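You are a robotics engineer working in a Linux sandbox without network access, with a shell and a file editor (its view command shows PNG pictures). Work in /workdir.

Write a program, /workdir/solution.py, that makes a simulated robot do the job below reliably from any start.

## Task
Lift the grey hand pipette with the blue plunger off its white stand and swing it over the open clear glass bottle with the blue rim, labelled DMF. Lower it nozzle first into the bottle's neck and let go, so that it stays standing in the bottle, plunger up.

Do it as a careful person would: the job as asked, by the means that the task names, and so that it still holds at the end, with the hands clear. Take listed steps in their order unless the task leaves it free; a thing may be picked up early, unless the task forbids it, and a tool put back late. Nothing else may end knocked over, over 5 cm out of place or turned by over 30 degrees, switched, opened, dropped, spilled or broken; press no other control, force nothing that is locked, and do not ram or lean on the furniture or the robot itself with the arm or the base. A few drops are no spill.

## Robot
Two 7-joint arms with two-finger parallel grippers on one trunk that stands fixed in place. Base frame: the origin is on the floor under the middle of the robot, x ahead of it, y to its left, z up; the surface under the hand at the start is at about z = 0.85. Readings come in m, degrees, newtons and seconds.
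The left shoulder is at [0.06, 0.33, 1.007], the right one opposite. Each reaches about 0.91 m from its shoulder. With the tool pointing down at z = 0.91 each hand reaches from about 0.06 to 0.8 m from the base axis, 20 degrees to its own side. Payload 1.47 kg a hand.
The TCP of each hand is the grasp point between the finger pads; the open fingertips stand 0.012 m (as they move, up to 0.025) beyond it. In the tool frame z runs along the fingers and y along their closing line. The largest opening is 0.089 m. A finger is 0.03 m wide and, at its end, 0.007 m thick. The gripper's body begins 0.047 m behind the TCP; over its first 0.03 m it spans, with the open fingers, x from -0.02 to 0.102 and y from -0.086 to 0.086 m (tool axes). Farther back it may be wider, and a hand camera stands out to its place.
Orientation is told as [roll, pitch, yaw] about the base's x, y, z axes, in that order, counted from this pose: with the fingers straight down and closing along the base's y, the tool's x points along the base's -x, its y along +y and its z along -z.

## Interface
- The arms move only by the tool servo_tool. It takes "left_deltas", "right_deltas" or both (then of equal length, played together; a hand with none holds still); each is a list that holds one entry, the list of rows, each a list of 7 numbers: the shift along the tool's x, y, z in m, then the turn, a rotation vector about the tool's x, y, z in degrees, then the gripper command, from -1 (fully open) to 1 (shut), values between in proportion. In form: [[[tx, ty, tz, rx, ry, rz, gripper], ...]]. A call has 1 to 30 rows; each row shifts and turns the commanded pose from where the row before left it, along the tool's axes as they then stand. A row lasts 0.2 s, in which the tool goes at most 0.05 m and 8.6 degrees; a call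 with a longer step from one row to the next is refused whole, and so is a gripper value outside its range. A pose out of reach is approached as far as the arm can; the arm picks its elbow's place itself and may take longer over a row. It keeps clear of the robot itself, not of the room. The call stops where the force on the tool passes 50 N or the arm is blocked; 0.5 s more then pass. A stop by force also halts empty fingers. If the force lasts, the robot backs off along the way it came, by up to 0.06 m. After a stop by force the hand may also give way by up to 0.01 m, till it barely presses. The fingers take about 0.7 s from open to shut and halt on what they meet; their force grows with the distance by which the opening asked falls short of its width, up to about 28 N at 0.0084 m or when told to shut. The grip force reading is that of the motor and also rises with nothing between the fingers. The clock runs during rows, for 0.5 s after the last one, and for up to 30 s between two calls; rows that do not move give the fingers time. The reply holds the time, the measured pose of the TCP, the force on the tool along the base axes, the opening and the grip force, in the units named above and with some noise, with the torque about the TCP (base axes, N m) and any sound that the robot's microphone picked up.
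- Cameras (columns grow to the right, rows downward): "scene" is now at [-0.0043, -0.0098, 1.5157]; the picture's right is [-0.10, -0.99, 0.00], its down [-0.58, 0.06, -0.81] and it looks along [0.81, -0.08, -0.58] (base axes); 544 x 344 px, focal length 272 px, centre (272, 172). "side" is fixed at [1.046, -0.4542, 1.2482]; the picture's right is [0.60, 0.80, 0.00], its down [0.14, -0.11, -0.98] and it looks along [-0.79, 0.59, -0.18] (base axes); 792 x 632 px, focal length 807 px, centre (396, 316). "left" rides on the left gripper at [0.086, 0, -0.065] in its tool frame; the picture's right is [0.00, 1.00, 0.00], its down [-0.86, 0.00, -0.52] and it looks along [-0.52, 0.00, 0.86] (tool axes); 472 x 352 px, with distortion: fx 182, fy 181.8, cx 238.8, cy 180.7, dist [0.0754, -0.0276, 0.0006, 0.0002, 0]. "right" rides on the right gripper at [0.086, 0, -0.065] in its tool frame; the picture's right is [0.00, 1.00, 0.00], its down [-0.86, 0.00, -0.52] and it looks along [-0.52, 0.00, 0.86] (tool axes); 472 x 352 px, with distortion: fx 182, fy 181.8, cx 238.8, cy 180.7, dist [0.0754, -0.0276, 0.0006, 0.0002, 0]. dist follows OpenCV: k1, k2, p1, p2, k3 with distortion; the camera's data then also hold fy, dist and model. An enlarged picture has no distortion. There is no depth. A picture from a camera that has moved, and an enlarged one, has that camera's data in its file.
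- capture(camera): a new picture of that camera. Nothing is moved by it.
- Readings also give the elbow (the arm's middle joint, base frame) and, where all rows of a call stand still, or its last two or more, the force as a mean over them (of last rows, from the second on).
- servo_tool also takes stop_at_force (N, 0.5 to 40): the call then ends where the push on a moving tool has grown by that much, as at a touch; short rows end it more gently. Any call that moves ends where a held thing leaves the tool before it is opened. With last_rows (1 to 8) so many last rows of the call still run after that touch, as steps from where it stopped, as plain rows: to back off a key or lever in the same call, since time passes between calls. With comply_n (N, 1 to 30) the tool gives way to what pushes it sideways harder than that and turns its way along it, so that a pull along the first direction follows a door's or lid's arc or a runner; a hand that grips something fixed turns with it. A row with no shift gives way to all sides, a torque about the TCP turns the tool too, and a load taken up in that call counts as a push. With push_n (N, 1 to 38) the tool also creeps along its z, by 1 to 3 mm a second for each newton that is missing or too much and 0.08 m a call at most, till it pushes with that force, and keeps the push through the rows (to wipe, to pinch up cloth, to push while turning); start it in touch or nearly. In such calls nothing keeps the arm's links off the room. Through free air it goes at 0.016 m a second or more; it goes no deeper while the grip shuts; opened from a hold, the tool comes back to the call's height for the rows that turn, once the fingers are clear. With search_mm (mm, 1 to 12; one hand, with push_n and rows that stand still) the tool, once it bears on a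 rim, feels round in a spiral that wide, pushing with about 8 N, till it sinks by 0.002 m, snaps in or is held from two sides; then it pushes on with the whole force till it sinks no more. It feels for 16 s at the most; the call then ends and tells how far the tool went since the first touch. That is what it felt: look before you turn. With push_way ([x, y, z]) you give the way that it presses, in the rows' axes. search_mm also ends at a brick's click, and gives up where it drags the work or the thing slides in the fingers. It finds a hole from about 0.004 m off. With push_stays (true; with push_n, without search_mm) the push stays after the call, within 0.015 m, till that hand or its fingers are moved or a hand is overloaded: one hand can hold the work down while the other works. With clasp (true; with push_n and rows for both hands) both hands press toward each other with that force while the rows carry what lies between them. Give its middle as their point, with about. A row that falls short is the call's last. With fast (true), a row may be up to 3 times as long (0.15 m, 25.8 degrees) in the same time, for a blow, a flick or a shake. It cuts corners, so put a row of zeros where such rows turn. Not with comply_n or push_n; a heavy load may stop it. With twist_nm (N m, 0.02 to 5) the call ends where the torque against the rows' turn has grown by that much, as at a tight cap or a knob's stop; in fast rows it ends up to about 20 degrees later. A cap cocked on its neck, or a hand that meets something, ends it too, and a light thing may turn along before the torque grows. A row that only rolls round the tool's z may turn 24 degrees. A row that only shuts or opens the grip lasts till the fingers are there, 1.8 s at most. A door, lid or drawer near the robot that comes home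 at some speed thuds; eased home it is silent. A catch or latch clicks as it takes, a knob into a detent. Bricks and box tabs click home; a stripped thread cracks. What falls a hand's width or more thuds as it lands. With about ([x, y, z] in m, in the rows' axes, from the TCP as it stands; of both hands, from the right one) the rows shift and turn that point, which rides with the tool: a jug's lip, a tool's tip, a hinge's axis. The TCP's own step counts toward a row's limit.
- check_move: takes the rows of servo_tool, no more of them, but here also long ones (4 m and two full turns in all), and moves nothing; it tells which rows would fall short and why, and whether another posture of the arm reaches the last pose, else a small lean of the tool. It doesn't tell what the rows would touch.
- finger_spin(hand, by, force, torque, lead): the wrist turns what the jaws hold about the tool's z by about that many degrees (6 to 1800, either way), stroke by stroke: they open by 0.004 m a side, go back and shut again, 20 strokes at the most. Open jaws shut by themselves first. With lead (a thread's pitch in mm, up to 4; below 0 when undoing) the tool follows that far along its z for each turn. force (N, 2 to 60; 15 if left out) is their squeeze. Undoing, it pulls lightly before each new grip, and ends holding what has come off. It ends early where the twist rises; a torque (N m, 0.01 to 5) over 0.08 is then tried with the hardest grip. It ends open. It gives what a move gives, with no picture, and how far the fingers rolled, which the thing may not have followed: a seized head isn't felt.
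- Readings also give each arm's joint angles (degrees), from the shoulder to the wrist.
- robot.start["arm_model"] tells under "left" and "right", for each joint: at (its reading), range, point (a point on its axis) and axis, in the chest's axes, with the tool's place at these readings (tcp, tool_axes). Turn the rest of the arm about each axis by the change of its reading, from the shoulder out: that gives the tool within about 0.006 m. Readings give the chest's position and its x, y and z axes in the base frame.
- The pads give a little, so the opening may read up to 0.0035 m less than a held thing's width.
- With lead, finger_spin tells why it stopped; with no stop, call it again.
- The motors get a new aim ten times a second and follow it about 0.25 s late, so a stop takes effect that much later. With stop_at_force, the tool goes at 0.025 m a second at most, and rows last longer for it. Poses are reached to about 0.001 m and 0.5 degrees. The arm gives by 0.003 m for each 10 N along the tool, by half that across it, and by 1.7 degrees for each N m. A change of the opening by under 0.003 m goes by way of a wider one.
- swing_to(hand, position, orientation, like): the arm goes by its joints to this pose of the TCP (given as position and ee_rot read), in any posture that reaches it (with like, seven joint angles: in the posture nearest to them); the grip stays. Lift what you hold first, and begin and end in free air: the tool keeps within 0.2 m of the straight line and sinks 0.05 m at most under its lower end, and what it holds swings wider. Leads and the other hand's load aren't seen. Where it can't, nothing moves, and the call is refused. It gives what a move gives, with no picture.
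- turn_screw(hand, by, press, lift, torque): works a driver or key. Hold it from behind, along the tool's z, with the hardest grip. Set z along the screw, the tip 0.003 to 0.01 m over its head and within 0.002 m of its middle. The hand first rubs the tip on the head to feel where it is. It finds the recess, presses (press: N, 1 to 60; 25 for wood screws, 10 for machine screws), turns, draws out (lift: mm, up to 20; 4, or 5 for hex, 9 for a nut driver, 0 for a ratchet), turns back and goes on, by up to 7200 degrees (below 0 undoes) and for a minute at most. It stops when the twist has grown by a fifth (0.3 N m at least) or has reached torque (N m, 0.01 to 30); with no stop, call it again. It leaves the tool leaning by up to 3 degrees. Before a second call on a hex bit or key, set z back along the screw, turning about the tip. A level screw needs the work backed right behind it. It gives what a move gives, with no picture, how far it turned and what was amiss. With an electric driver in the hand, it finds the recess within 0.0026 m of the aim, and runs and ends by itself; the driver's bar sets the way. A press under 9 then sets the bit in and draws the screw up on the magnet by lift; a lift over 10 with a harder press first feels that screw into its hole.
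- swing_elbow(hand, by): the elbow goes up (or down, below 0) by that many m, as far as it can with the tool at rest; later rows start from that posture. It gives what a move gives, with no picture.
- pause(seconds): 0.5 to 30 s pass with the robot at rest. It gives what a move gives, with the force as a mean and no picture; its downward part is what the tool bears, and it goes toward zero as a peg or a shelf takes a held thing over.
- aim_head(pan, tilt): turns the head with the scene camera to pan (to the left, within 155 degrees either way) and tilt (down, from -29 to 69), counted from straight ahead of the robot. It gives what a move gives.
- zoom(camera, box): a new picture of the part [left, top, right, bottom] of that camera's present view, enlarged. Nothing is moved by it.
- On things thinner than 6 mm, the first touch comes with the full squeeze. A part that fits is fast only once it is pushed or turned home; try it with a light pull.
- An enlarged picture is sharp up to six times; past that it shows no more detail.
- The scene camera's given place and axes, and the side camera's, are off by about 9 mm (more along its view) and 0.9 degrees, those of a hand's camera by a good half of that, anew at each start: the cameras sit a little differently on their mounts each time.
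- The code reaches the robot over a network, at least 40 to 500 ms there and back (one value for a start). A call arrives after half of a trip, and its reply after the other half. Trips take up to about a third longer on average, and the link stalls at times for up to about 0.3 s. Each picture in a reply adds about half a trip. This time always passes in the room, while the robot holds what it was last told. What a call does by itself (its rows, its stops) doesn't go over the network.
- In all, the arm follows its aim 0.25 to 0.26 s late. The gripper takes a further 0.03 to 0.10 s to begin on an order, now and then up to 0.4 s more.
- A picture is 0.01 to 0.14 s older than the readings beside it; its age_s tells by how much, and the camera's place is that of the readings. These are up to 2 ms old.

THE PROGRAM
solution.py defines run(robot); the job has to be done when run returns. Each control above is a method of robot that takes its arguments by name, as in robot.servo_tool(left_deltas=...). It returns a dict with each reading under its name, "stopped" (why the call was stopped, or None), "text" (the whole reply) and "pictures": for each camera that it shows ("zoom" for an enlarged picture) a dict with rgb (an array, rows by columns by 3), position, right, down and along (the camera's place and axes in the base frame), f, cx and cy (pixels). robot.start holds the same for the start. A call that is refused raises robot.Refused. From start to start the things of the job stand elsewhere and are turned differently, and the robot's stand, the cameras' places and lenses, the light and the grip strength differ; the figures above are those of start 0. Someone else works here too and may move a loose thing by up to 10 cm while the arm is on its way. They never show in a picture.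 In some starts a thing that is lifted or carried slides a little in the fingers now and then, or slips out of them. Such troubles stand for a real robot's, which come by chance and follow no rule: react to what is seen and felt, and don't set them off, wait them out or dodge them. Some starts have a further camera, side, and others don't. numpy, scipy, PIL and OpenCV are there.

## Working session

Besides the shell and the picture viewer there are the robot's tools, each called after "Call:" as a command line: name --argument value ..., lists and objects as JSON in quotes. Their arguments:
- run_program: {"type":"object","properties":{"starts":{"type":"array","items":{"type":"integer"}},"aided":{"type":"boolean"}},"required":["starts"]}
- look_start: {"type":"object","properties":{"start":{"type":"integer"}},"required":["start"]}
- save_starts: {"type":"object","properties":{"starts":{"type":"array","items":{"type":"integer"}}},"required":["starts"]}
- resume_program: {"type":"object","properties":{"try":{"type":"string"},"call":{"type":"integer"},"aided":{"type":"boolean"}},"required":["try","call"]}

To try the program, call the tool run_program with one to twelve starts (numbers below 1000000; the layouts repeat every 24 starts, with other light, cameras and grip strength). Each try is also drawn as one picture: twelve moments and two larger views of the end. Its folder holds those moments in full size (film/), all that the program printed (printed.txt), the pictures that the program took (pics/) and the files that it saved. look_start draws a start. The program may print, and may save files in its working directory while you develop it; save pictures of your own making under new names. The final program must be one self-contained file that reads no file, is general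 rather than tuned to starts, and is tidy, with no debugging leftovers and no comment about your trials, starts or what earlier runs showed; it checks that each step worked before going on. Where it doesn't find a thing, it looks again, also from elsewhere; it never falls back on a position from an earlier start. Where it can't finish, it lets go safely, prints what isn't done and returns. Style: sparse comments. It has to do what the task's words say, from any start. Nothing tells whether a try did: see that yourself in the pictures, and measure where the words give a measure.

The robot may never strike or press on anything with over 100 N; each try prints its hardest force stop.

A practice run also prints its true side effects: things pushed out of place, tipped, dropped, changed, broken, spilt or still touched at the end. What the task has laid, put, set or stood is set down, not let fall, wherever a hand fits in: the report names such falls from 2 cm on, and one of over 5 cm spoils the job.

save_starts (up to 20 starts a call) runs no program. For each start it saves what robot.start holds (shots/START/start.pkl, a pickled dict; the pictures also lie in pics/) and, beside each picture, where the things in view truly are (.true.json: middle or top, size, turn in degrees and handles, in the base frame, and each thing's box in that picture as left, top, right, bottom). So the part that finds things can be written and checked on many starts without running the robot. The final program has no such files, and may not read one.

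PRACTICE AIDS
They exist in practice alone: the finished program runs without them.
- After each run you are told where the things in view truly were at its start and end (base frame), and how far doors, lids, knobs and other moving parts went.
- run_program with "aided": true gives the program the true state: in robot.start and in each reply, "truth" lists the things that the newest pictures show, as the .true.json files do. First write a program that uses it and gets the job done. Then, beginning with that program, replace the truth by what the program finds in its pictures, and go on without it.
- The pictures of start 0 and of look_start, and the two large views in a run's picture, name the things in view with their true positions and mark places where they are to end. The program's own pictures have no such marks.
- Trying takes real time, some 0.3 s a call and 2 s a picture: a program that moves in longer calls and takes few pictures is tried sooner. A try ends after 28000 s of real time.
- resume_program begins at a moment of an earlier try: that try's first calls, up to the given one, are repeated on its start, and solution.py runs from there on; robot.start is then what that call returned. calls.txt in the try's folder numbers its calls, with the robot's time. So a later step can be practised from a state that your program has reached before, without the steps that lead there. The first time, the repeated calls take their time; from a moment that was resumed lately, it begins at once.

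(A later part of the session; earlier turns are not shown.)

Call:
run_program --starts '[2052,2053,2054,2055,2056,2057,2058,2059,2060,2061,2062,2063]'

```text
start 2052: the program ran to its end; ended at 60 s after 55 calls; force stops 0; side effects: none; picture: runs/035_start2052/film.png
truly, at the start (base frame, m): hand pipette middle [0.5, -0.17, 0.985], turned -90.0 degrees; glass bottle middle [0.843, 0.054, 0.921], turned -108.0 degrees; pipette plunger middle [0.5, -0.17, 1.096], slid to -0.0 (shut 0.0, open 0.014); pipette stand middle [0.5, -0.17, 0.959], turned -90.0 degrees
truly, at the end (base frame, m): hand pipette middle [0.84, 0.05, 0.945], turned -94.0 degrees; glass bottle middle [0.843, 0.054, 0.921], turned -108.0 degrees; pipette plunger middle [0.859, 0.065, 1.053], slid to -0.0 (shut 0.0, open 0.014); glass vial middle [0.732, 0.137, 0.943], turned -79.0 degrees; glass vial middle [0.711, 0.137, 0.943], turned -82.0 degrees; glass vial middle [0.732, 0.153, 0.943], turned -66.0 degrees; shaker dial middle [0.949, 0.123, 0.976], turned to 0.0 degrees (shut 0.0, open 140.0); glass vial middle [0.67, 0.089, 0.943], turned -77.0 degrees; glass vial middle [0.711, 0.153, 0.943], turned -69.0 degrees; glass vial middle [0.67, 0.105, 0.943], turned -64.0 degrees; glass vial middle [0.691, 0.137, 0.943], turned -85.0 degrees; glass vial middle [0.732, 0.17, 0.943], turned -103.0 degrees; glass vial middle [0.67, 0.121, 0.943], turned -101.0 degrees; glass vial middle [0.691, 0.153, 0.943], turned -72.0 degrees; glass vial middle [0.711, 0.17, 0.943], turned -106.0 degrees; glass vial middle [0.67, 0.137, 0.943], turned -88.0 degrees
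truly, parts that move: pipette plunger slides from 0 (shut) to 14 (open) mm: -0 at the start, -0 to -0 on the way, -0 at the end; tip drawer slides from 0 (shut) to 380 (open) mm: 0 at the start, 0 to 0 on the way, 0 at the end; shaker dial turns from 0 (shut) to 140 (open) degrees: 0 at the start, 0 to 0 on the way, 0 at the end
Done: the pipette stands in the bottle.

start 2053: the program ran to its end; ended at 92 s after 67 calls; force stops 0; side effects: none; picture: runs/035_start2053/film.png
truly, at the start (base frame, m): hand pipette middle [0.55, -0.12, 0.985], turned -90.0 degrees; glass bottle middle [0.677, -0.113, 0.921], turned 145.0 degrees; pipette plunger middle [0.55, -0.12, 1.096], slid to -0.0 (shut 0.0, open 0.014); pipette stand middle [0.55, -0.12, 0.959], turned -90.0 degrees; sample pot cap middle [0.669, 0.054, 0.901], turned -90.0 degrees; used pipette tip middle [0.617, 0.143, 0.853], turned -160.0 degrees; glass vial middle [0.72, 0.139, 0.943], turned -77.0 degrees; glass vial middle [0.72, 0.155, 0.943], turned -64.0 degrees; glass vial middle [0.72, 0.171, 0.943], turned -101.0 degrees; sample pot middle [0.669, 0.054, 0.877], turned -90.0 degrees; glass vial middle [0.72, 0.187, 0.943], turned -88.0 degrees; glass vial middle [0.72, 0.203, 0.943], turned -75.0 degrees
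truly, at the end (base frame, m): hand pipette middle [0.676, -0.113, 0.946], turned -173.0 degrees; glass bottle middle [0.677, -0.113, 0.921], turned 145.0 degrees; pipette plunger middle [0.681, -0.127, 1.055], slid to -0.0 (shut 0.0, open 0.014); pipette stand middle [0.55, -0.12, 0.959], turned -90.0 degrees; sample pot cap middle [0.669, 0.054, 0.901], turned -90.0 degrees; glass vial middle [0.72, 0.139, 0.943], turned -77.0 degrees; glass vial middle [0.72, 0.155, 0.943], turned -64.0 degrees; glass vial middle [0.72, 0.171, 0.943], turned -101.0 degrees; sample pot middle [0.669, 0.054, 0.877], turned -90.0 degrees; glass vial middle [0.72, 0.187, 0.943], turned -88.0 degrees; glass vial middle [0.741, 0.187, 0.943], turned -85.0 degrees; glass vial middle [0.761, 0.187, 0.943], turned -82.0 degrees; glass vial middle [0.72, 0.203, 0.943], turned -75.0 degrees; glass vial middle [0.782, 0.187, 0.943], turned -79.0 degrees; glass vial middle [0.741, 0.203, 0.943], turned -72.0 degrees; glass vial middle [0.761, 0.203, 0.943], turned -69.0 degrees
truly, parts that move: pipette plunger slides from 0 (shut) to 14 (open) mm: -0 at the start, -0 to -0 on the way, -0 at the end; tip drawer slides from 0 (shut) to 380 (open) mm: 0 at the start, 0 to 0 on the way, 0 at the end
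Done: the pipette stands in the bottle.

start 2054: the program ran to its end; ended at 60 s after 54 calls; force stops 0; side effects: none; picture: runs/035_start2054/film.png
truly, at the start (base frame, m): hand pipette middle [0.5, -0.07, 0.985], turned -90.0 degrees; glass bottle middle [0.733, 0.035, 0.921], turned 77.0 degrees; pipette plunger middle [0.5, -0.07, 1.096], slid to -0.0 (shut 0.0, open 0.014); pipette stand middle [0.5, -0.07, 0.959], turned -90.0 degrees; sample pot cap middle [0.619, 0.104, 0.901], turned -90.0 degrees; used pipette tip middle [0.567, 0.193, 0.853], turned -160.0 degrees; glass vial middle [0.67, 0.189, 0.943], turned -77.0 degrees; glass vial middle [0.67, 0.205, 0.943], turned -64.0 degrees; sample pot middle [0.619, 0.104, 0.877], turned -90.0 degrees; glass vial middle [0.67, 0.221, 0.943], turned -101.0 degrees; glass vial middle [0.67, 0.237, 0.943], turned -88.0 degrees; glass vial middle [0.67, 0.253, 0.943], turned -75.0 degrees; glass vial middle [0.67, 0.27, 0.943], turned -62.0 degrees; glass vial middle [0.691, 0.237, 0.943], turned -85.0 degrees; glass vial middle [0.67, 0.286, 0.943], turned -99.0 degrees; glass vial middle [0.691, 0.253, 0.943], turned -72.0 degrees
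truly, at the end (base frame, m): hand pipette middle [0.732, 0.035, 0.946], turned -58.0 degrees; glass bottle middle [0.733, 0.035, 0.921], turned 77.0 degrees; pipette plunger middle [0.744, 0.047, 1.055], slid to -0.0 (shut 0.0, open 0.014); glass vial middle [0.67, 0.189, 0.943], turned -77.0 degrees; glass vial middle [0.67, 0.205, 0.943], turned -64.0 degrees; sample pot cap middle [0.619, 0.104, 0.901], turned -90.0 degrees; glass vial middle [0.67, 0.221, 0.943], turned -101.0 degrees; glass vial middle [0.67, 0.237, 0.943], turned -88.0 degrees; glass vial middle [0.691, 0.237, 0.943], turned -85.0 degrees; glass vial middle [0.711, 0.237, 0.943], turned -82.0 degrees; glass vial middle [0.732, 0.237, 0.943], turned -79.0 degrees; glass vial middle [0.67, 0.253, 0.943], turned -75.0 degrees; glass vial middle [0.691, 0.253, 0.943], turned -72.0 degrees; glass vial middle [0.711, 0.253, 0.943], turned -69.0 degrees; pipette stand middle [0.5, -0.07, 0.959], turned -90.0 degrees; glass vial middle [0.732, 0.253, 0.943], turned -66.0 degrees
truly, parts that move: pipette plunger slides from 0 (shut) to 14 (open) mm: -0 at the start, -0 to -0 on the way, -0 at the end; tip drawer slides from 0 (shut) to 380 (open) mm: 0 at the start, 0 to 0 on the way, 0 at the end
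Done: the pipette stands in the bottle.

start 2055: the program ran to its end; ended at 64 s after 55 calls; force stops 0; side effects: none; picture: runs/035_start2055/film.png
truly, at the start (base frame, m): hand pipette middle [0.5, -0.17, 0.985], turned -90.0 degrees; glass bottle middle [0.722, -0.049, 0.921], turned 130.0 degrees; pipette plunger middle [0.5, -0.17, 1.096], slid to -0.0 (shut 0.0, open 0.014); pipette stand middle [0.5, -0.17, 0.959], turned -90.0 degrees
truly, at the end (base frame, m): hand pipette middle [0.721, -0.05, 0.946], turned -71.0 degrees; glass bottle middle [0.722, -0.049, 0.921], turned 130.0 degrees; pipette plunger middle [0.735, -0.038, 1.054], slid to -0.0 (shut 0.0, open 0.014); glass vial middle [0.67, 0.089, 0.943], turned -77.0 degrees; glass vial middle [0.67, 0.105, 0.943], turned -64.0 degrees; sample pot cap middle [0.619, 0.004, 0.901], turned -90.0 degrees; glass vial middle [0.67, 0.121, 0.943], turned -101.0 degrees; glass vial middle [0.67, 0.137, 0.943], turned -88.0 degrees; glass vial middle [0.691, 0.137, 0.943], turned -85.0 degrees; glass vial middle [0.67, 0.153, 0.943], turned -75.0 degrees; sample pot middle [0.619, 0.004, 0.877], turned -90.0 degrees; pipette stand middle [0.5, -0.17, 0.959], turned -90.0 degrees; vial rack middle [0.701, 0.165, 0.93], turned -90.0 degrees; used pipette tip middle [0.567, 0.093, 0.853], turned -160.0 degrees; bottle cap middle [0.825, -0.062, 0.862], turned -90.0 degrees; shaker dial middle [0.949, 0.123, 0.976], turned to 0.0 degrees (shut 0.0, open 140.0)
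truly, parts that move: pipette plunger slides from 0 (shut) to 14 (open) mm: -0 at the start, -0 to -0 on the way, -0 at the end; tip drawer slides from 0 (shut) to 380 (open) mm: 0 at the start, 0 to 0 on the way, 0 at the end; shaker dial turns from 0 (shut) to 140 (open) degrees: 0 at the start, 0 to 0 on the way, 0 at the end
Done: the pipette stands in the bottle.

start 2056: the program ran to its end; ended at 87 s after 58 calls; force stops 0; side effects: none; picture: runs/035_start2056/film.png
truly, at the start (base frame, m): hand pipette middle [0.5, -0.17, 0.985], turned -90.0 degrees; glass bottle middle [0.739, -0.173, 0.921], turned 69.0 degrees; pipette plunger middle [0.5, -0.17, 1.096], slid to -0.0 (shut 0.0, open 0.014); sample pot cap middle [0.619, 0.004, 0.901], turned -90.0 degrees; glass vial middle [0.67, 0.089, 0.943], turned -77.0 degrees; glass vial middle [0.67, 0.105, 0.943], turned -64.0 degrees; pipette stand middle [0.5, -0.17, 0.959], turned -90.0 degrees; used pipette tip middle [0.567, 0.093, 0.853], turned -160.0 degrees; glass vial middle [0.67, 0.121, 0.943], turned -101.0 degrees; sample pot middle [0.619, 0.004, 0.877], turned -90.0 degrees; vial rack middle [0.701, 0.165, 0.93], turned -90.0 degrees
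truly, at the end (base frame, m): hand pipette middle [0.737, -0.174, 0.946], turned -101.0 degrees; glass bottle middle [0.739, -0.173, 0.921], turned 69.0 degrees; pipette plunger middle [0.728, -0.178, 1.056], slid to -0.0 (shut 0.0, open 0.014); pipette stand middle [0.5, -0.17, 0.959], turned -90.0 degrees; sample pot cap middle [0.619, 0.004, 0.901], turned -90.0 degrees; glass vial middle [0.67, 0.089, 0.943], turned -77.0 degrees; glass vial middle [0.67, 0.105, 0.943], turned -64.0 degrees; glass vial middle [0.67, 0.121, 0.943], turned -101.0 degrees; sample pot middle [0.619, 0.004, 0.877], turned -90.0 degrees; bottle cap middle [0.825, -0.062, 0.862], turned -90.0 degrees; tube cap middle [0.65, -0.466, 0.964], turned 175.0 degrees; vial rack middle [0.701, 0.165, 0.93], turned -90.0 degrees
truly, parts that move: pipette plunger slides from 0 (shut) to 14 (open) mm: -0 at the start, -0 to -0 on the way, -0 at the end; tip drawer slides from 0 (shut) to 380 (open) mm: 0 at the start, 0 to 0 on the way, 0 at the end
Done: the pipette stands in the bottle.

start 2057: the program ran to its end; ended at 61 s after 53 calls; force stops 0; side effects: none; picture: runs/035_start2057/film.png
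truly, at the start (base frame, m): hand pipette middle [0.5, -0.12, 0.985], turned -90.0 degrees; glass bottle middle [0.677, -0.138, 0.921], turned 161.0 degrees; pipette plunger middle [0.5, -0.12, 1.096], slid to -0.0 (shut 0.0, open 0.014); pipette stand middle [0.5, -0.12, 0.959], turned -90.0 degrees
truly, at the end (base frame, m): hand pipette middle [0.677, -0.136, 0.946], turned -125.0 degrees; glass bottle middle [0.677, -0.138, 0.921], turned 161.0 degrees; pipette plunger middle [0.678, -0.126, 1.056], slid to -0.0 (shut 0.0, open 0.014); pipette stand middle [0.5, -0.12, 0.959], turned -90.0 degrees; sample pot cap middle [0.619, 0.054, 0.901], turned -90.0 degrees; sample pot middle [0.619, 0.054, 0.877], turned -90.0 degrees; tube cap middle [0.65, -0.416, 0.964], turned 175.0 degrees; bottle cap middle [0.825, -0.012, 0.862], turned -90.0 degrees; vial rack middle [0.701, 0.215, 0.93], turned -90.0 degrees; used pipette tip middle [0.567, 0.143, 0.853], turned -160.0 degrees
truly, parts that move: pipette plunger slides from 0 (shut) to 14 (open) mm: -0 at the start, -0 to -0 on the way, -0 at the end; tip drawer slides from 0 (shut) to 380 (open) mm: 0 at the start, 0 to 0 on the way, 0 at the end
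Done: the pipette stands in the bottle.

start 2058: the program ran to its end; ended at 89 s after 57 calls; force stops 0; side effects: none; picture: runs/035_start2058/film.png
truly, at the start (base frame, m): hand pipette middle [0.5, -0.12, 0.985], turned -90.0 degrees; glass bottle middle [0.639, -0.05, 0.921], turned -41.0 degrees; pipette plunger middle [0.5, -0.12, 1.096], slid to -0.0 (shut 0.0, open 0.014); pipette stand middle [0.5, -0.12, 0.959], turned -90.0 degrees
truly, at the end (base frame, m): hand pipette middle [0.638, -0.049, 0.946], turned -107.0 degrees; glass bottle middle [0.639, -0.05, 0.921], turned -41.0 degrees; pipette plunger middle [0.653, -0.06, 1.054], slid to -0.0 (shut 0.0, open 0.014); pipette stand middle [0.5, -0.12, 0.959], turned -90.0 degrees; sample pot cap middle [0.619, 0.054, 0.901], turned -90.0 degrees; glass vial middle [0.67, 0.139, 0.943], turned -77.0 degrees; glass vial middle [0.67, 0.155, 0.943], turned -64.0 degrees; glass vial middle [0.67, 0.171, 0.943], turned -101.0 degrees; sample pot middle [0.619, 0.054, 0.877], turned -90.0 degrees; glass vial middle [0.67, 0.187, 0.943], turned -88.0 degrees; glass vial middle [0.691, 0.187, 0.943], turned -85.0 degrees; glass vial middle [0.67, 0.203, 0.943], turned -75.0 degrees; glass vial middle [0.711, 0.187, 0.943], turned -82.0 degrees; glass vial middle [0.691, 0.203, 0.943], turned -72.0 degrees; glass vial middle [0.67, 0.22, 0.943], turned -62.0 degrees; glass vial middle [0.711, 0.203, 0.943], turned -69.0 degrees
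truly, parts that move: pipette plunger slides from 0 (shut) to 14 (open) mm: -0 at the start, -0 to -0 on the way, -0 at the end; tip drawer slides from 0 (shut) to 380 (open) mm: 0 at the start, 0 to 0 on the way, 0 at the end
Done: the pipette stands in the bottle.

start 2059: the program ran to its end; ended at 62 s after 58 calls; force stops 0; side effects: none; picture: runs/035_start2059/film.png
truly, at the start (base frame, m): hand pipette middle [0.55, -0.12, 0.985], turned -90.0 degrees; glass bottle middle [0.687, -0.044, 0.921], turned 121.0 degrees; pipette plunger middle [0.55, -0.12, 1.096], slid to -0.0 (shut 0.0, open 0.014); used pipette tip middle [0.617, 0.143, 0.853], turned -160.0 degrees; sample pot cap middle [0.669, 0.054, 0.901], turned -90.0 degrees; pipette stand middle [0.55, -0.12, 0.959], turned -90.0 degrees; sample pot middle [0.669, 0.054, 0.877], turned -90.0 degrees
truly, at the end (base frame, m): hand pipette middle [0.687, -0.044, 0.946], turned -108.0 degrees; glass bottle middle [0.687, -0.044, 0.921], turned 121.0 degrees; pipette plunger middle [0.672, -0.042, 1.055], slid to -0.0 (shut 0.0, open 0.014); pipette stand middle [0.55, -0.12, 0.959], turned -90.0 degrees; sample pot cap middle [0.669, 0.054, 0.901], turned -90.0 degrees; sample pot middle [0.669, 0.054, 0.877], turned -90.0 degrees; vial rack middle [0.751, 0.215, 0.93], turned -90.0 degrees; used pipette tip middle [0.617, 0.143, 0.853], turned -160.0 degrees
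truly, parts that move: pipette plunger slides from 0 (shut) to 14 (open) mm: -0 at the start, -0 to -0 on the way, -0 at the end; tip drawer slides from 0 (shut) to 380 (open) mm: 0 at the start, 0 to 0 on the way, 0 at the end; shaker dial turns from 0 (shut) to 140 (open) degrees: 0 at the start, 0 to 0 on the way, 0 at the end
Done: the pipette stands in the bottle.

start 2060: the program ran to its end; ended at 61 s after 57 calls; force stops 0; side effects: none; picture: runs/035_start2060/film.png
truly, at the start (base frame, m): hand pipette middle [0.5, -0.12, 0.985], turned -90.0 degrees; glass bottle middle [0.672, -0.028, 0.921], turned -170.0 degrees; pipette plunger middle [0.5, -0.12, 1.096], slid to -0.0 (shut 0.0, open 0.014); pipette stand middle [0.5, -0.12, 0.959], turned -90.0 degrees; sample pot cap middle [0.619, 0.054, 0.901], turned -90.0 degrees; glass vial middle [0.67, 0.139, 0.943], turned -77.0 degrees; used pipette tip middle [0.567, 0.143, 0.853], turned -160.0 degrees; sample pot middle [0.619, 0.054, 0.877], turned -90.0 degrees; vial rack middle [0.701, 0.215, 0.93], turned -90.0 degrees
truly, at the end (base frame, m): hand pipette middle [0.672, -0.027, 0.946], turned -103.0 degrees; glass bottle middle [0.672, -0.028, 0.921], turned -170.0 degrees; pipette plunger middle [0.687, -0.032, 1.055], slid to -0.0 (shut 0.0, open 0.014); glass vial middle [0.67, 0.139, 0.943], turned -77.0 degrees; sample pot cap middle [0.619, 0.054, 0.901], turned -90.0 degrees; pipette stand middle [0.5, -0.12, 0.959], turned -90.0 degrees; sample pot middle [0.619, 0.054, 0.877], turned -90.0 degrees; vial rack middle [0.701, 0.215, 0.93], turned -90.0 degrees; used pipette tip middle [0.567, 0.143, 0.853], turned -160.0 degrees; bottle cap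 middle [0.825, -0.012, 0.862], turned -90.0 degrees
truly, parts that move: pipette plunger slides from 0 (shut) to 14 (open) mm: -0 at the start, -0 to -0 on the way, -0 at the end; tip drawer slides from 0 (shut) to 380 (open) mm: 0 at the start, 0 to 0 on the way, 0 at the end; shaker dial turns from 0 (shut) to 140 (open) degrees: 0 at the start, 0 to 0 on the way, 0 at the end
Done: the pipette stands in the bottle.

start 2061: the program ran to its end; ended at 74 s after 56 calls; force stops 0; side effects: none; picture: runs/035_start2061/film.png
truly, at the start (base frame, m): hand pipette middle [0.5, -0.17, 0.985], turned -90.0 degrees; glass bottle middle [0.665, -0.077, 0.921], turned 18.0 degrees; pipette plunger middle [0.5, -0.17, 1.096], slid to -0.0 (shut 0.0, open 0.014); pipette stand middle [0.5, -0.17, 0.959], turned -90.0 degrees; sample pot cap middle [0.619, 0.004, 0.901], turned -90.0 degrees
truly, at the end (base frame, m): hand pipette middle [0.664, -0.078, 0.946], turned -81.0 degrees; glass bottle middle [0.665, -0.077, 0.921], turned 18.0 degrees; pipette plunger middle [0.679, -0.068, 1.054], slid to -0.0 (shut 0.0, open 0.014); sample pot cap middle [0.619, 0.004, 0.901], turned -90.0 degrees; pipette stand middle [0.5, -0.17, 0.959], turned -90.0 degrees; sample pot middle [0.619, 0.004, 0.877], turned -90.0 degrees; vial rack middle [0.701, 0.165, 0.93], turned -90.0 degrees; used pipette tip middle [0.567, 0.093, 0.853], turned -160.0 degrees; bottle cap middle [0.825, -0.062, 0.862], turned -90.0 degrees
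truly, parts that move: pipette plunger slides from 0 (shut) to 14 (open) mm: -0 at the start, -0 to -0 on the way, -0 at the end; tip drawer slides from 0 (shut) to 380 (open) mm: 0 at the start, 0 to 0 on the way, 0 at the end; shaker dial turns from 0 (shut) to 140 (open) degrees: 0 at the start, 0 to 0 on the way, 0 at the end
Done: the pipette stands in the bottle.

start 2062: the program ran to its end; ended at 73 s after 55 calls; force stops 0; side effects: none; picture: runs/035_start2062/film.png
truly, at the start (base frame, m): hand pipette middle [0.5, -0.12, 0.985], turned -90.0 degrees; glass bottle middle [0.731, 0.046, 0.921], turned -168.0 degrees; pipette plunger middle [0.5, -0.12, 1.096], slid to -0.0 (shut 0.0, open 0.014); pipette stand middle [0.5, -0.12, 0.959], turned -90.0 degrees; glass vial middle [0.67, 0.139, 0.943], turned -77.0 degrees; sample pot cap middle [0.619, 0.054, 0.901], turned -90.0 degrees; glass vial middle [0.67, 0.155, 0.943], turned -64.0 degrees; glass vial middle [0.67, 0.171, 0.943], turned -101.0 degrees; glass vial middle [0.67, 0.187, 0.943], turned -88.0 degrees; glass vial middle [0.67, 0.203, 0.943], turned -75.0 degrees; used pipette tip middle [0.567, 0.143, 0.853], turned -160.0 degrees; glass vial middle [0.691, 0.187, 0.943], turned -85.0 degrees; glass vial middle [0.691, 0.203, 0.943], turned -72.0 degrees; sample pot middle [0.619, 0.054, 0.877], turned -90.0 degrees
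truly, at the end (base frame, m): hand pipette middle [0.731, 0.045, 0.946], turned -83.0 degrees; glass bottle middle [0.731, 0.046, 0.921], turned -168.0 degrees; pipette plunger middle [0.716, 0.045, 1.056], slid to -0.0 (shut 0.0, open 0.014); glass vial middle [0.67, 0.139, 0.943], turned -77.0 degrees; glass vial middle [0.67, 0.155, 0.943], turned -64.0 degrees; glass vial middle [0.67, 0.171, 0.943], turned -101.0 degrees; glass vial middle [0.67, 0.187, 0.943], turned -88.0 degrees; glass vial middle [0.691, 0.187, 0.943], turned -85.0 degrees; glass vial middle [0.711, 0.187, 0.943], turned -82.0 degrees; glass vial middle [0.732, 0.187, 0.943], turned -79.0 degrees; glass vial middle [0.67, 0.203, 0.943], turned -75.0 degrees; glass vial middle [0.691, 0.203, 0.943], turned -72.0 degrees; sample pot cap middle [0.619, 0.054, 0.901], turned -90.0 degrees; vial rack middle [0.701, 0.215, 0.93], turned -90.0 degrees; sample pot middle [0.619, 0.054, 0.877], turned -90.0 degrees; pipette stand middle [0.5, -0.12, 0.959], turned -90.0 degrees
truly, parts that move: pipette plunger slides from 0 (shut) to 14 (open) mm: -0 at the start, -0 to -0 on the way, -0 at the end; tip drawer slides from 0 (shut) to 380 (open) mm: 0 at the start, 0 to 0 on the way, 0 at the end; shaker dial turns from 0 (shut) to 140 (open) degrees: 0 at the start, 0 to 0 on the way, 0 at the end
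Done: the pipette stands in the bottle.

start 2063: the program ran to its end; ended at 79 s after 57 calls; force stops 0; side effects: none; picture: runs/035_start2063/film.png
truly, at the start (base frame, m): hand pipette middle [0.5, -0.12, 0.985], turned -90.0 degrees; glass bottle middle [0.804, 0.227, 0.921], turned -19.0 degrees; pipette plunger middle [0.5, -0.12, 1.096], slid to -0.0 (shut 0.0, open 0.014); pipette stand middle [0.5, -0.12, 0.959], turned -90.0 degrees; sample pot cap middle [0.619, 0.054, 0.901], turned -90.0 degrees; sample pot middle [0.619, 0.054, 0.877], turned -90.0 degrees
truly, at the end (base frame, m): hand pipette middle [0.809, 0.229, 0.945], turned -71.0 degrees; glass bottle middle [0.804, 0.227, 0.921], turned -19.0 degrees; pipette plunger middle [0.784, 0.221, 1.052], slid to -0.0 (shut 0.0, open 0.014); glass vial middle [0.732, 0.22, 0.943], turned -103.0 degrees; glass vial middle [0.732, 0.236, 0.943], turned -90.0 degrees; glass vial middle [0.732, 0.203, 0.943], turned -66.0 degrees; glass vial middle [0.711, 0.22, 0.943], turned -106.0 degrees; glass vial middle [0.711, 0.236, 0.943], turned -93.0 degrees; glass vial middle [0.732, 0.252, 0.943], turned -77.0 degrees; glass vial middle [0.711, 0.203, 0.943], turned -69.0 degrees; glass vial middle [0.732, 0.187, 0.943], turned -79.0 degrees; glass vial middle [0.711, 0.252, 0.943], turned -80.0 degrees; glass vial middle [0.711, 0.187, 0.943], turned -82.0 degrees; glass vial middle [0.732, 0.268, 0.943], turned -64.0 degrees; glass vial middle [0.691, 0.22, 0.943], turned -109.0 degrees; glass vial middle [0.691, 0.236, 0.943], turned -96.0 degrees
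truly, parts that move: pipette plunger slides from 0 (shut) to 14 (open) mm: -0 at the start, -0 to -0 on the way, -0 at the end; tip drawer slides from 0 (shut) to 380 (open) mm: 0 at the start, 0 to 0 on the way, 0 at the end
Done: the pipette stands in the bottle.
```

```bash
cd /workdir && ls runs/035_start2063 runs/035_start2063/film && cat runs/035_start20*/printed.txt | sort | uniq -c && python - <<'E'
from PIL import Image
import glob
for f in sorted(glob.glob('runs/035_start*/film.png'))[:1]:
    print(f, Image.open(f).size)
for f in sorted(glob.glob('runs/035_start2063/film/*')):
    print(f, Image.open(f).size if f.endswith(('png','jpg')) else '')
E
```

```text
runs/035_start2063:
calls.txt
film
film.png
pics
printed.txt
solution.py

runs/035_start2063/film:
00_0s.png
01_6s.png
02_13s.png
03_20s.png
04_26s.png
05_37s.png
06_43s.png
07_53s.png
08_58s.png
09_65s.png
10_78s.png
11_79s.png
     12 Done: the pipette stands in the bottle.
runs/035_start2052/film.png (1280, 1000)
runs/035_start2063/film/00_0s.png (640, 400)
runs/035_start2063/film/01_6s.png (640, 400)
runs/035_start2063/film/02_13s.png (640, 400)
runs/035_start2063/film/03_20s.png (640, 400)
runs/035_start2063/film/04_26s.png (640, 400)
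runs/035_start2063/film/05_37s.png (640, 400)
runs/035_start2063/film/06_43s.png (640, 400)
runs/035_start2063/film/07_53s.png (640, 400)
runs/035_start2063/film/08_58s.png (640, 400)
runs/035_start2063/film/09_65s.png (640, 400)
runs/035_start2063/film/10_78s.png (640, 400)
runs/035_start2063/film/11_79s.png (640, 400)
```

View /workdir/runs/035_start2063/film.png

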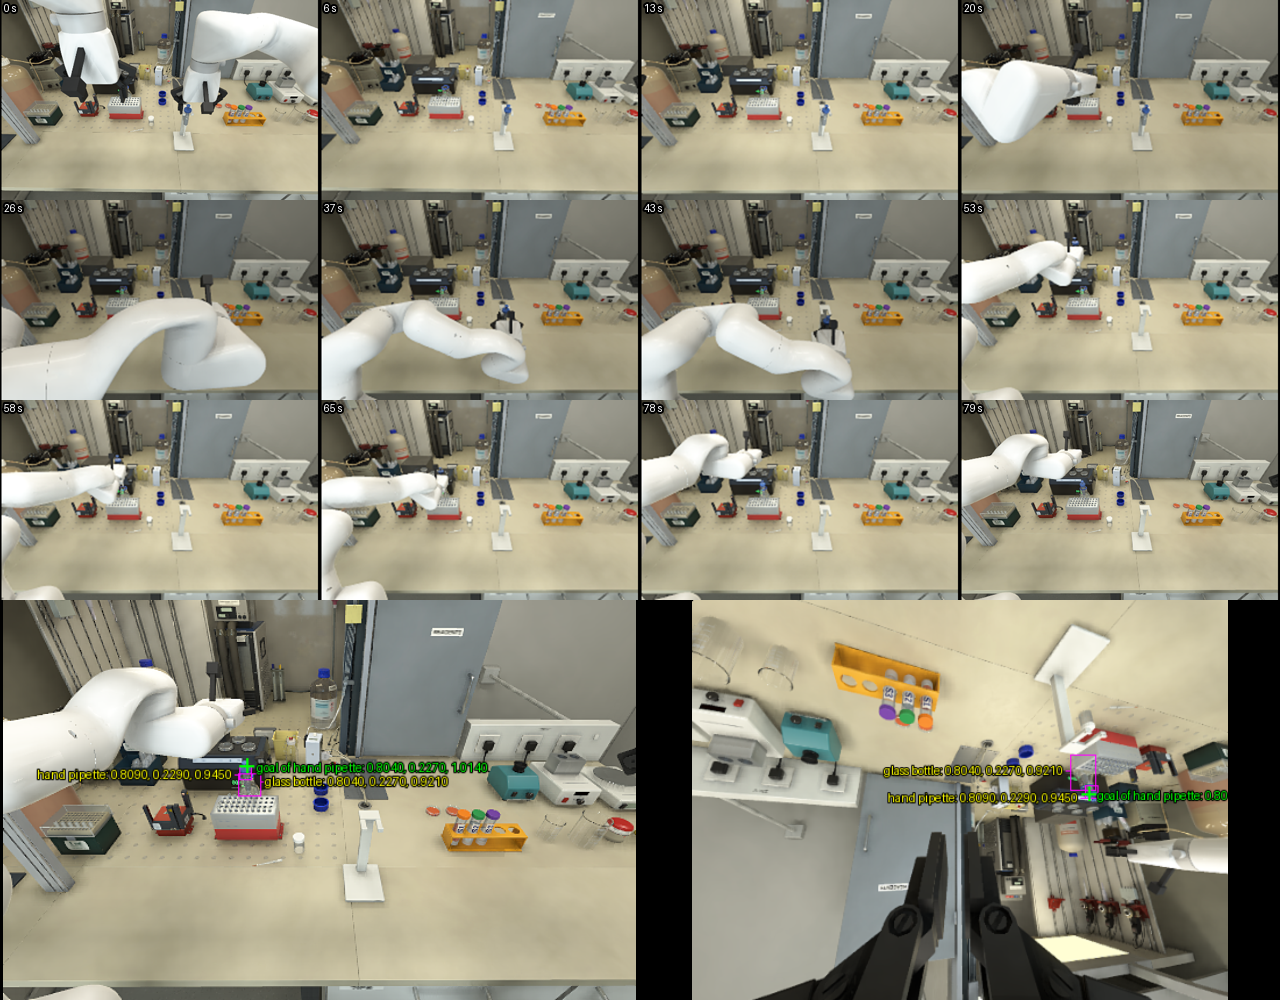

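```bash
cd /workdir && python - <<'E'
from PIL import Image, ImageDraw
import glob
ims=[]
for d in sorted(glob.glob('runs/035_start*')):
    f=sorted(glob.glob(d+'/pics/*zoom*.png'))[-1]
    im=Image.open(f).convert('RGB').resize((400,300))
    ImageDraw.Draw(im).text((4,4),d[-4:]+' '+f.split('/')[-1],fill=(255,255,0))
    ims.append(im)
W=Image.new('RGB',(1600,900))
for i,im in enumerate(ims): W.paste(im,((i%4)*400,(i//4)*300))
W.save('/tmp/end035.png')
E
cmp solution.py runs/035_start2063/solution.py && echo same; cat runs/035_start2053/calls.txt | cut -c1-110 | tail -40
```

```text
same
28 32.2 s zoom
29 32.6 s zoom
30 33.1 s zoom
31 33.6 s zoom
32 40.0 s servo_tool
33 40.3 s zoom
34 42.3 s servo_tool
35 42.7 s zoom
36 45.3 s servo_tool
37 46.8 s servo_tool
38 47.0 s zoom
39 48.8 s servo_tool
40 50.2 s servo_tool
41 50.5 s zoom
42 52.9 s servo_tool
43 54.5 s servo_tool
44 57.0 s servo_tool
45 57.3 s zoom
46 61.3 s servo_tool
47 64.7 s servo_tool
48 65.0 s zoom
49 68.0 s swing_elbow
50 68.3 s zoom
51 68.7 s zoom
52 69.2 s zoom
53 69.6 s zoom
54 71.8 s servo_tool
55 72.0 s zoom
56 72.4 s zoom
57 73.0 s zoom
58 73.4 s zoom
59 73.9 s zoom
60 78.9 s servo_tool
61 79.2 s zoom
62 83.1 s servo_tool
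63 84.3 s servo_tool
64 85.7 s servo_tool
65 88.1 s servo_tool
66 88.4 s zoom
67 91.2 s servo_tool
```

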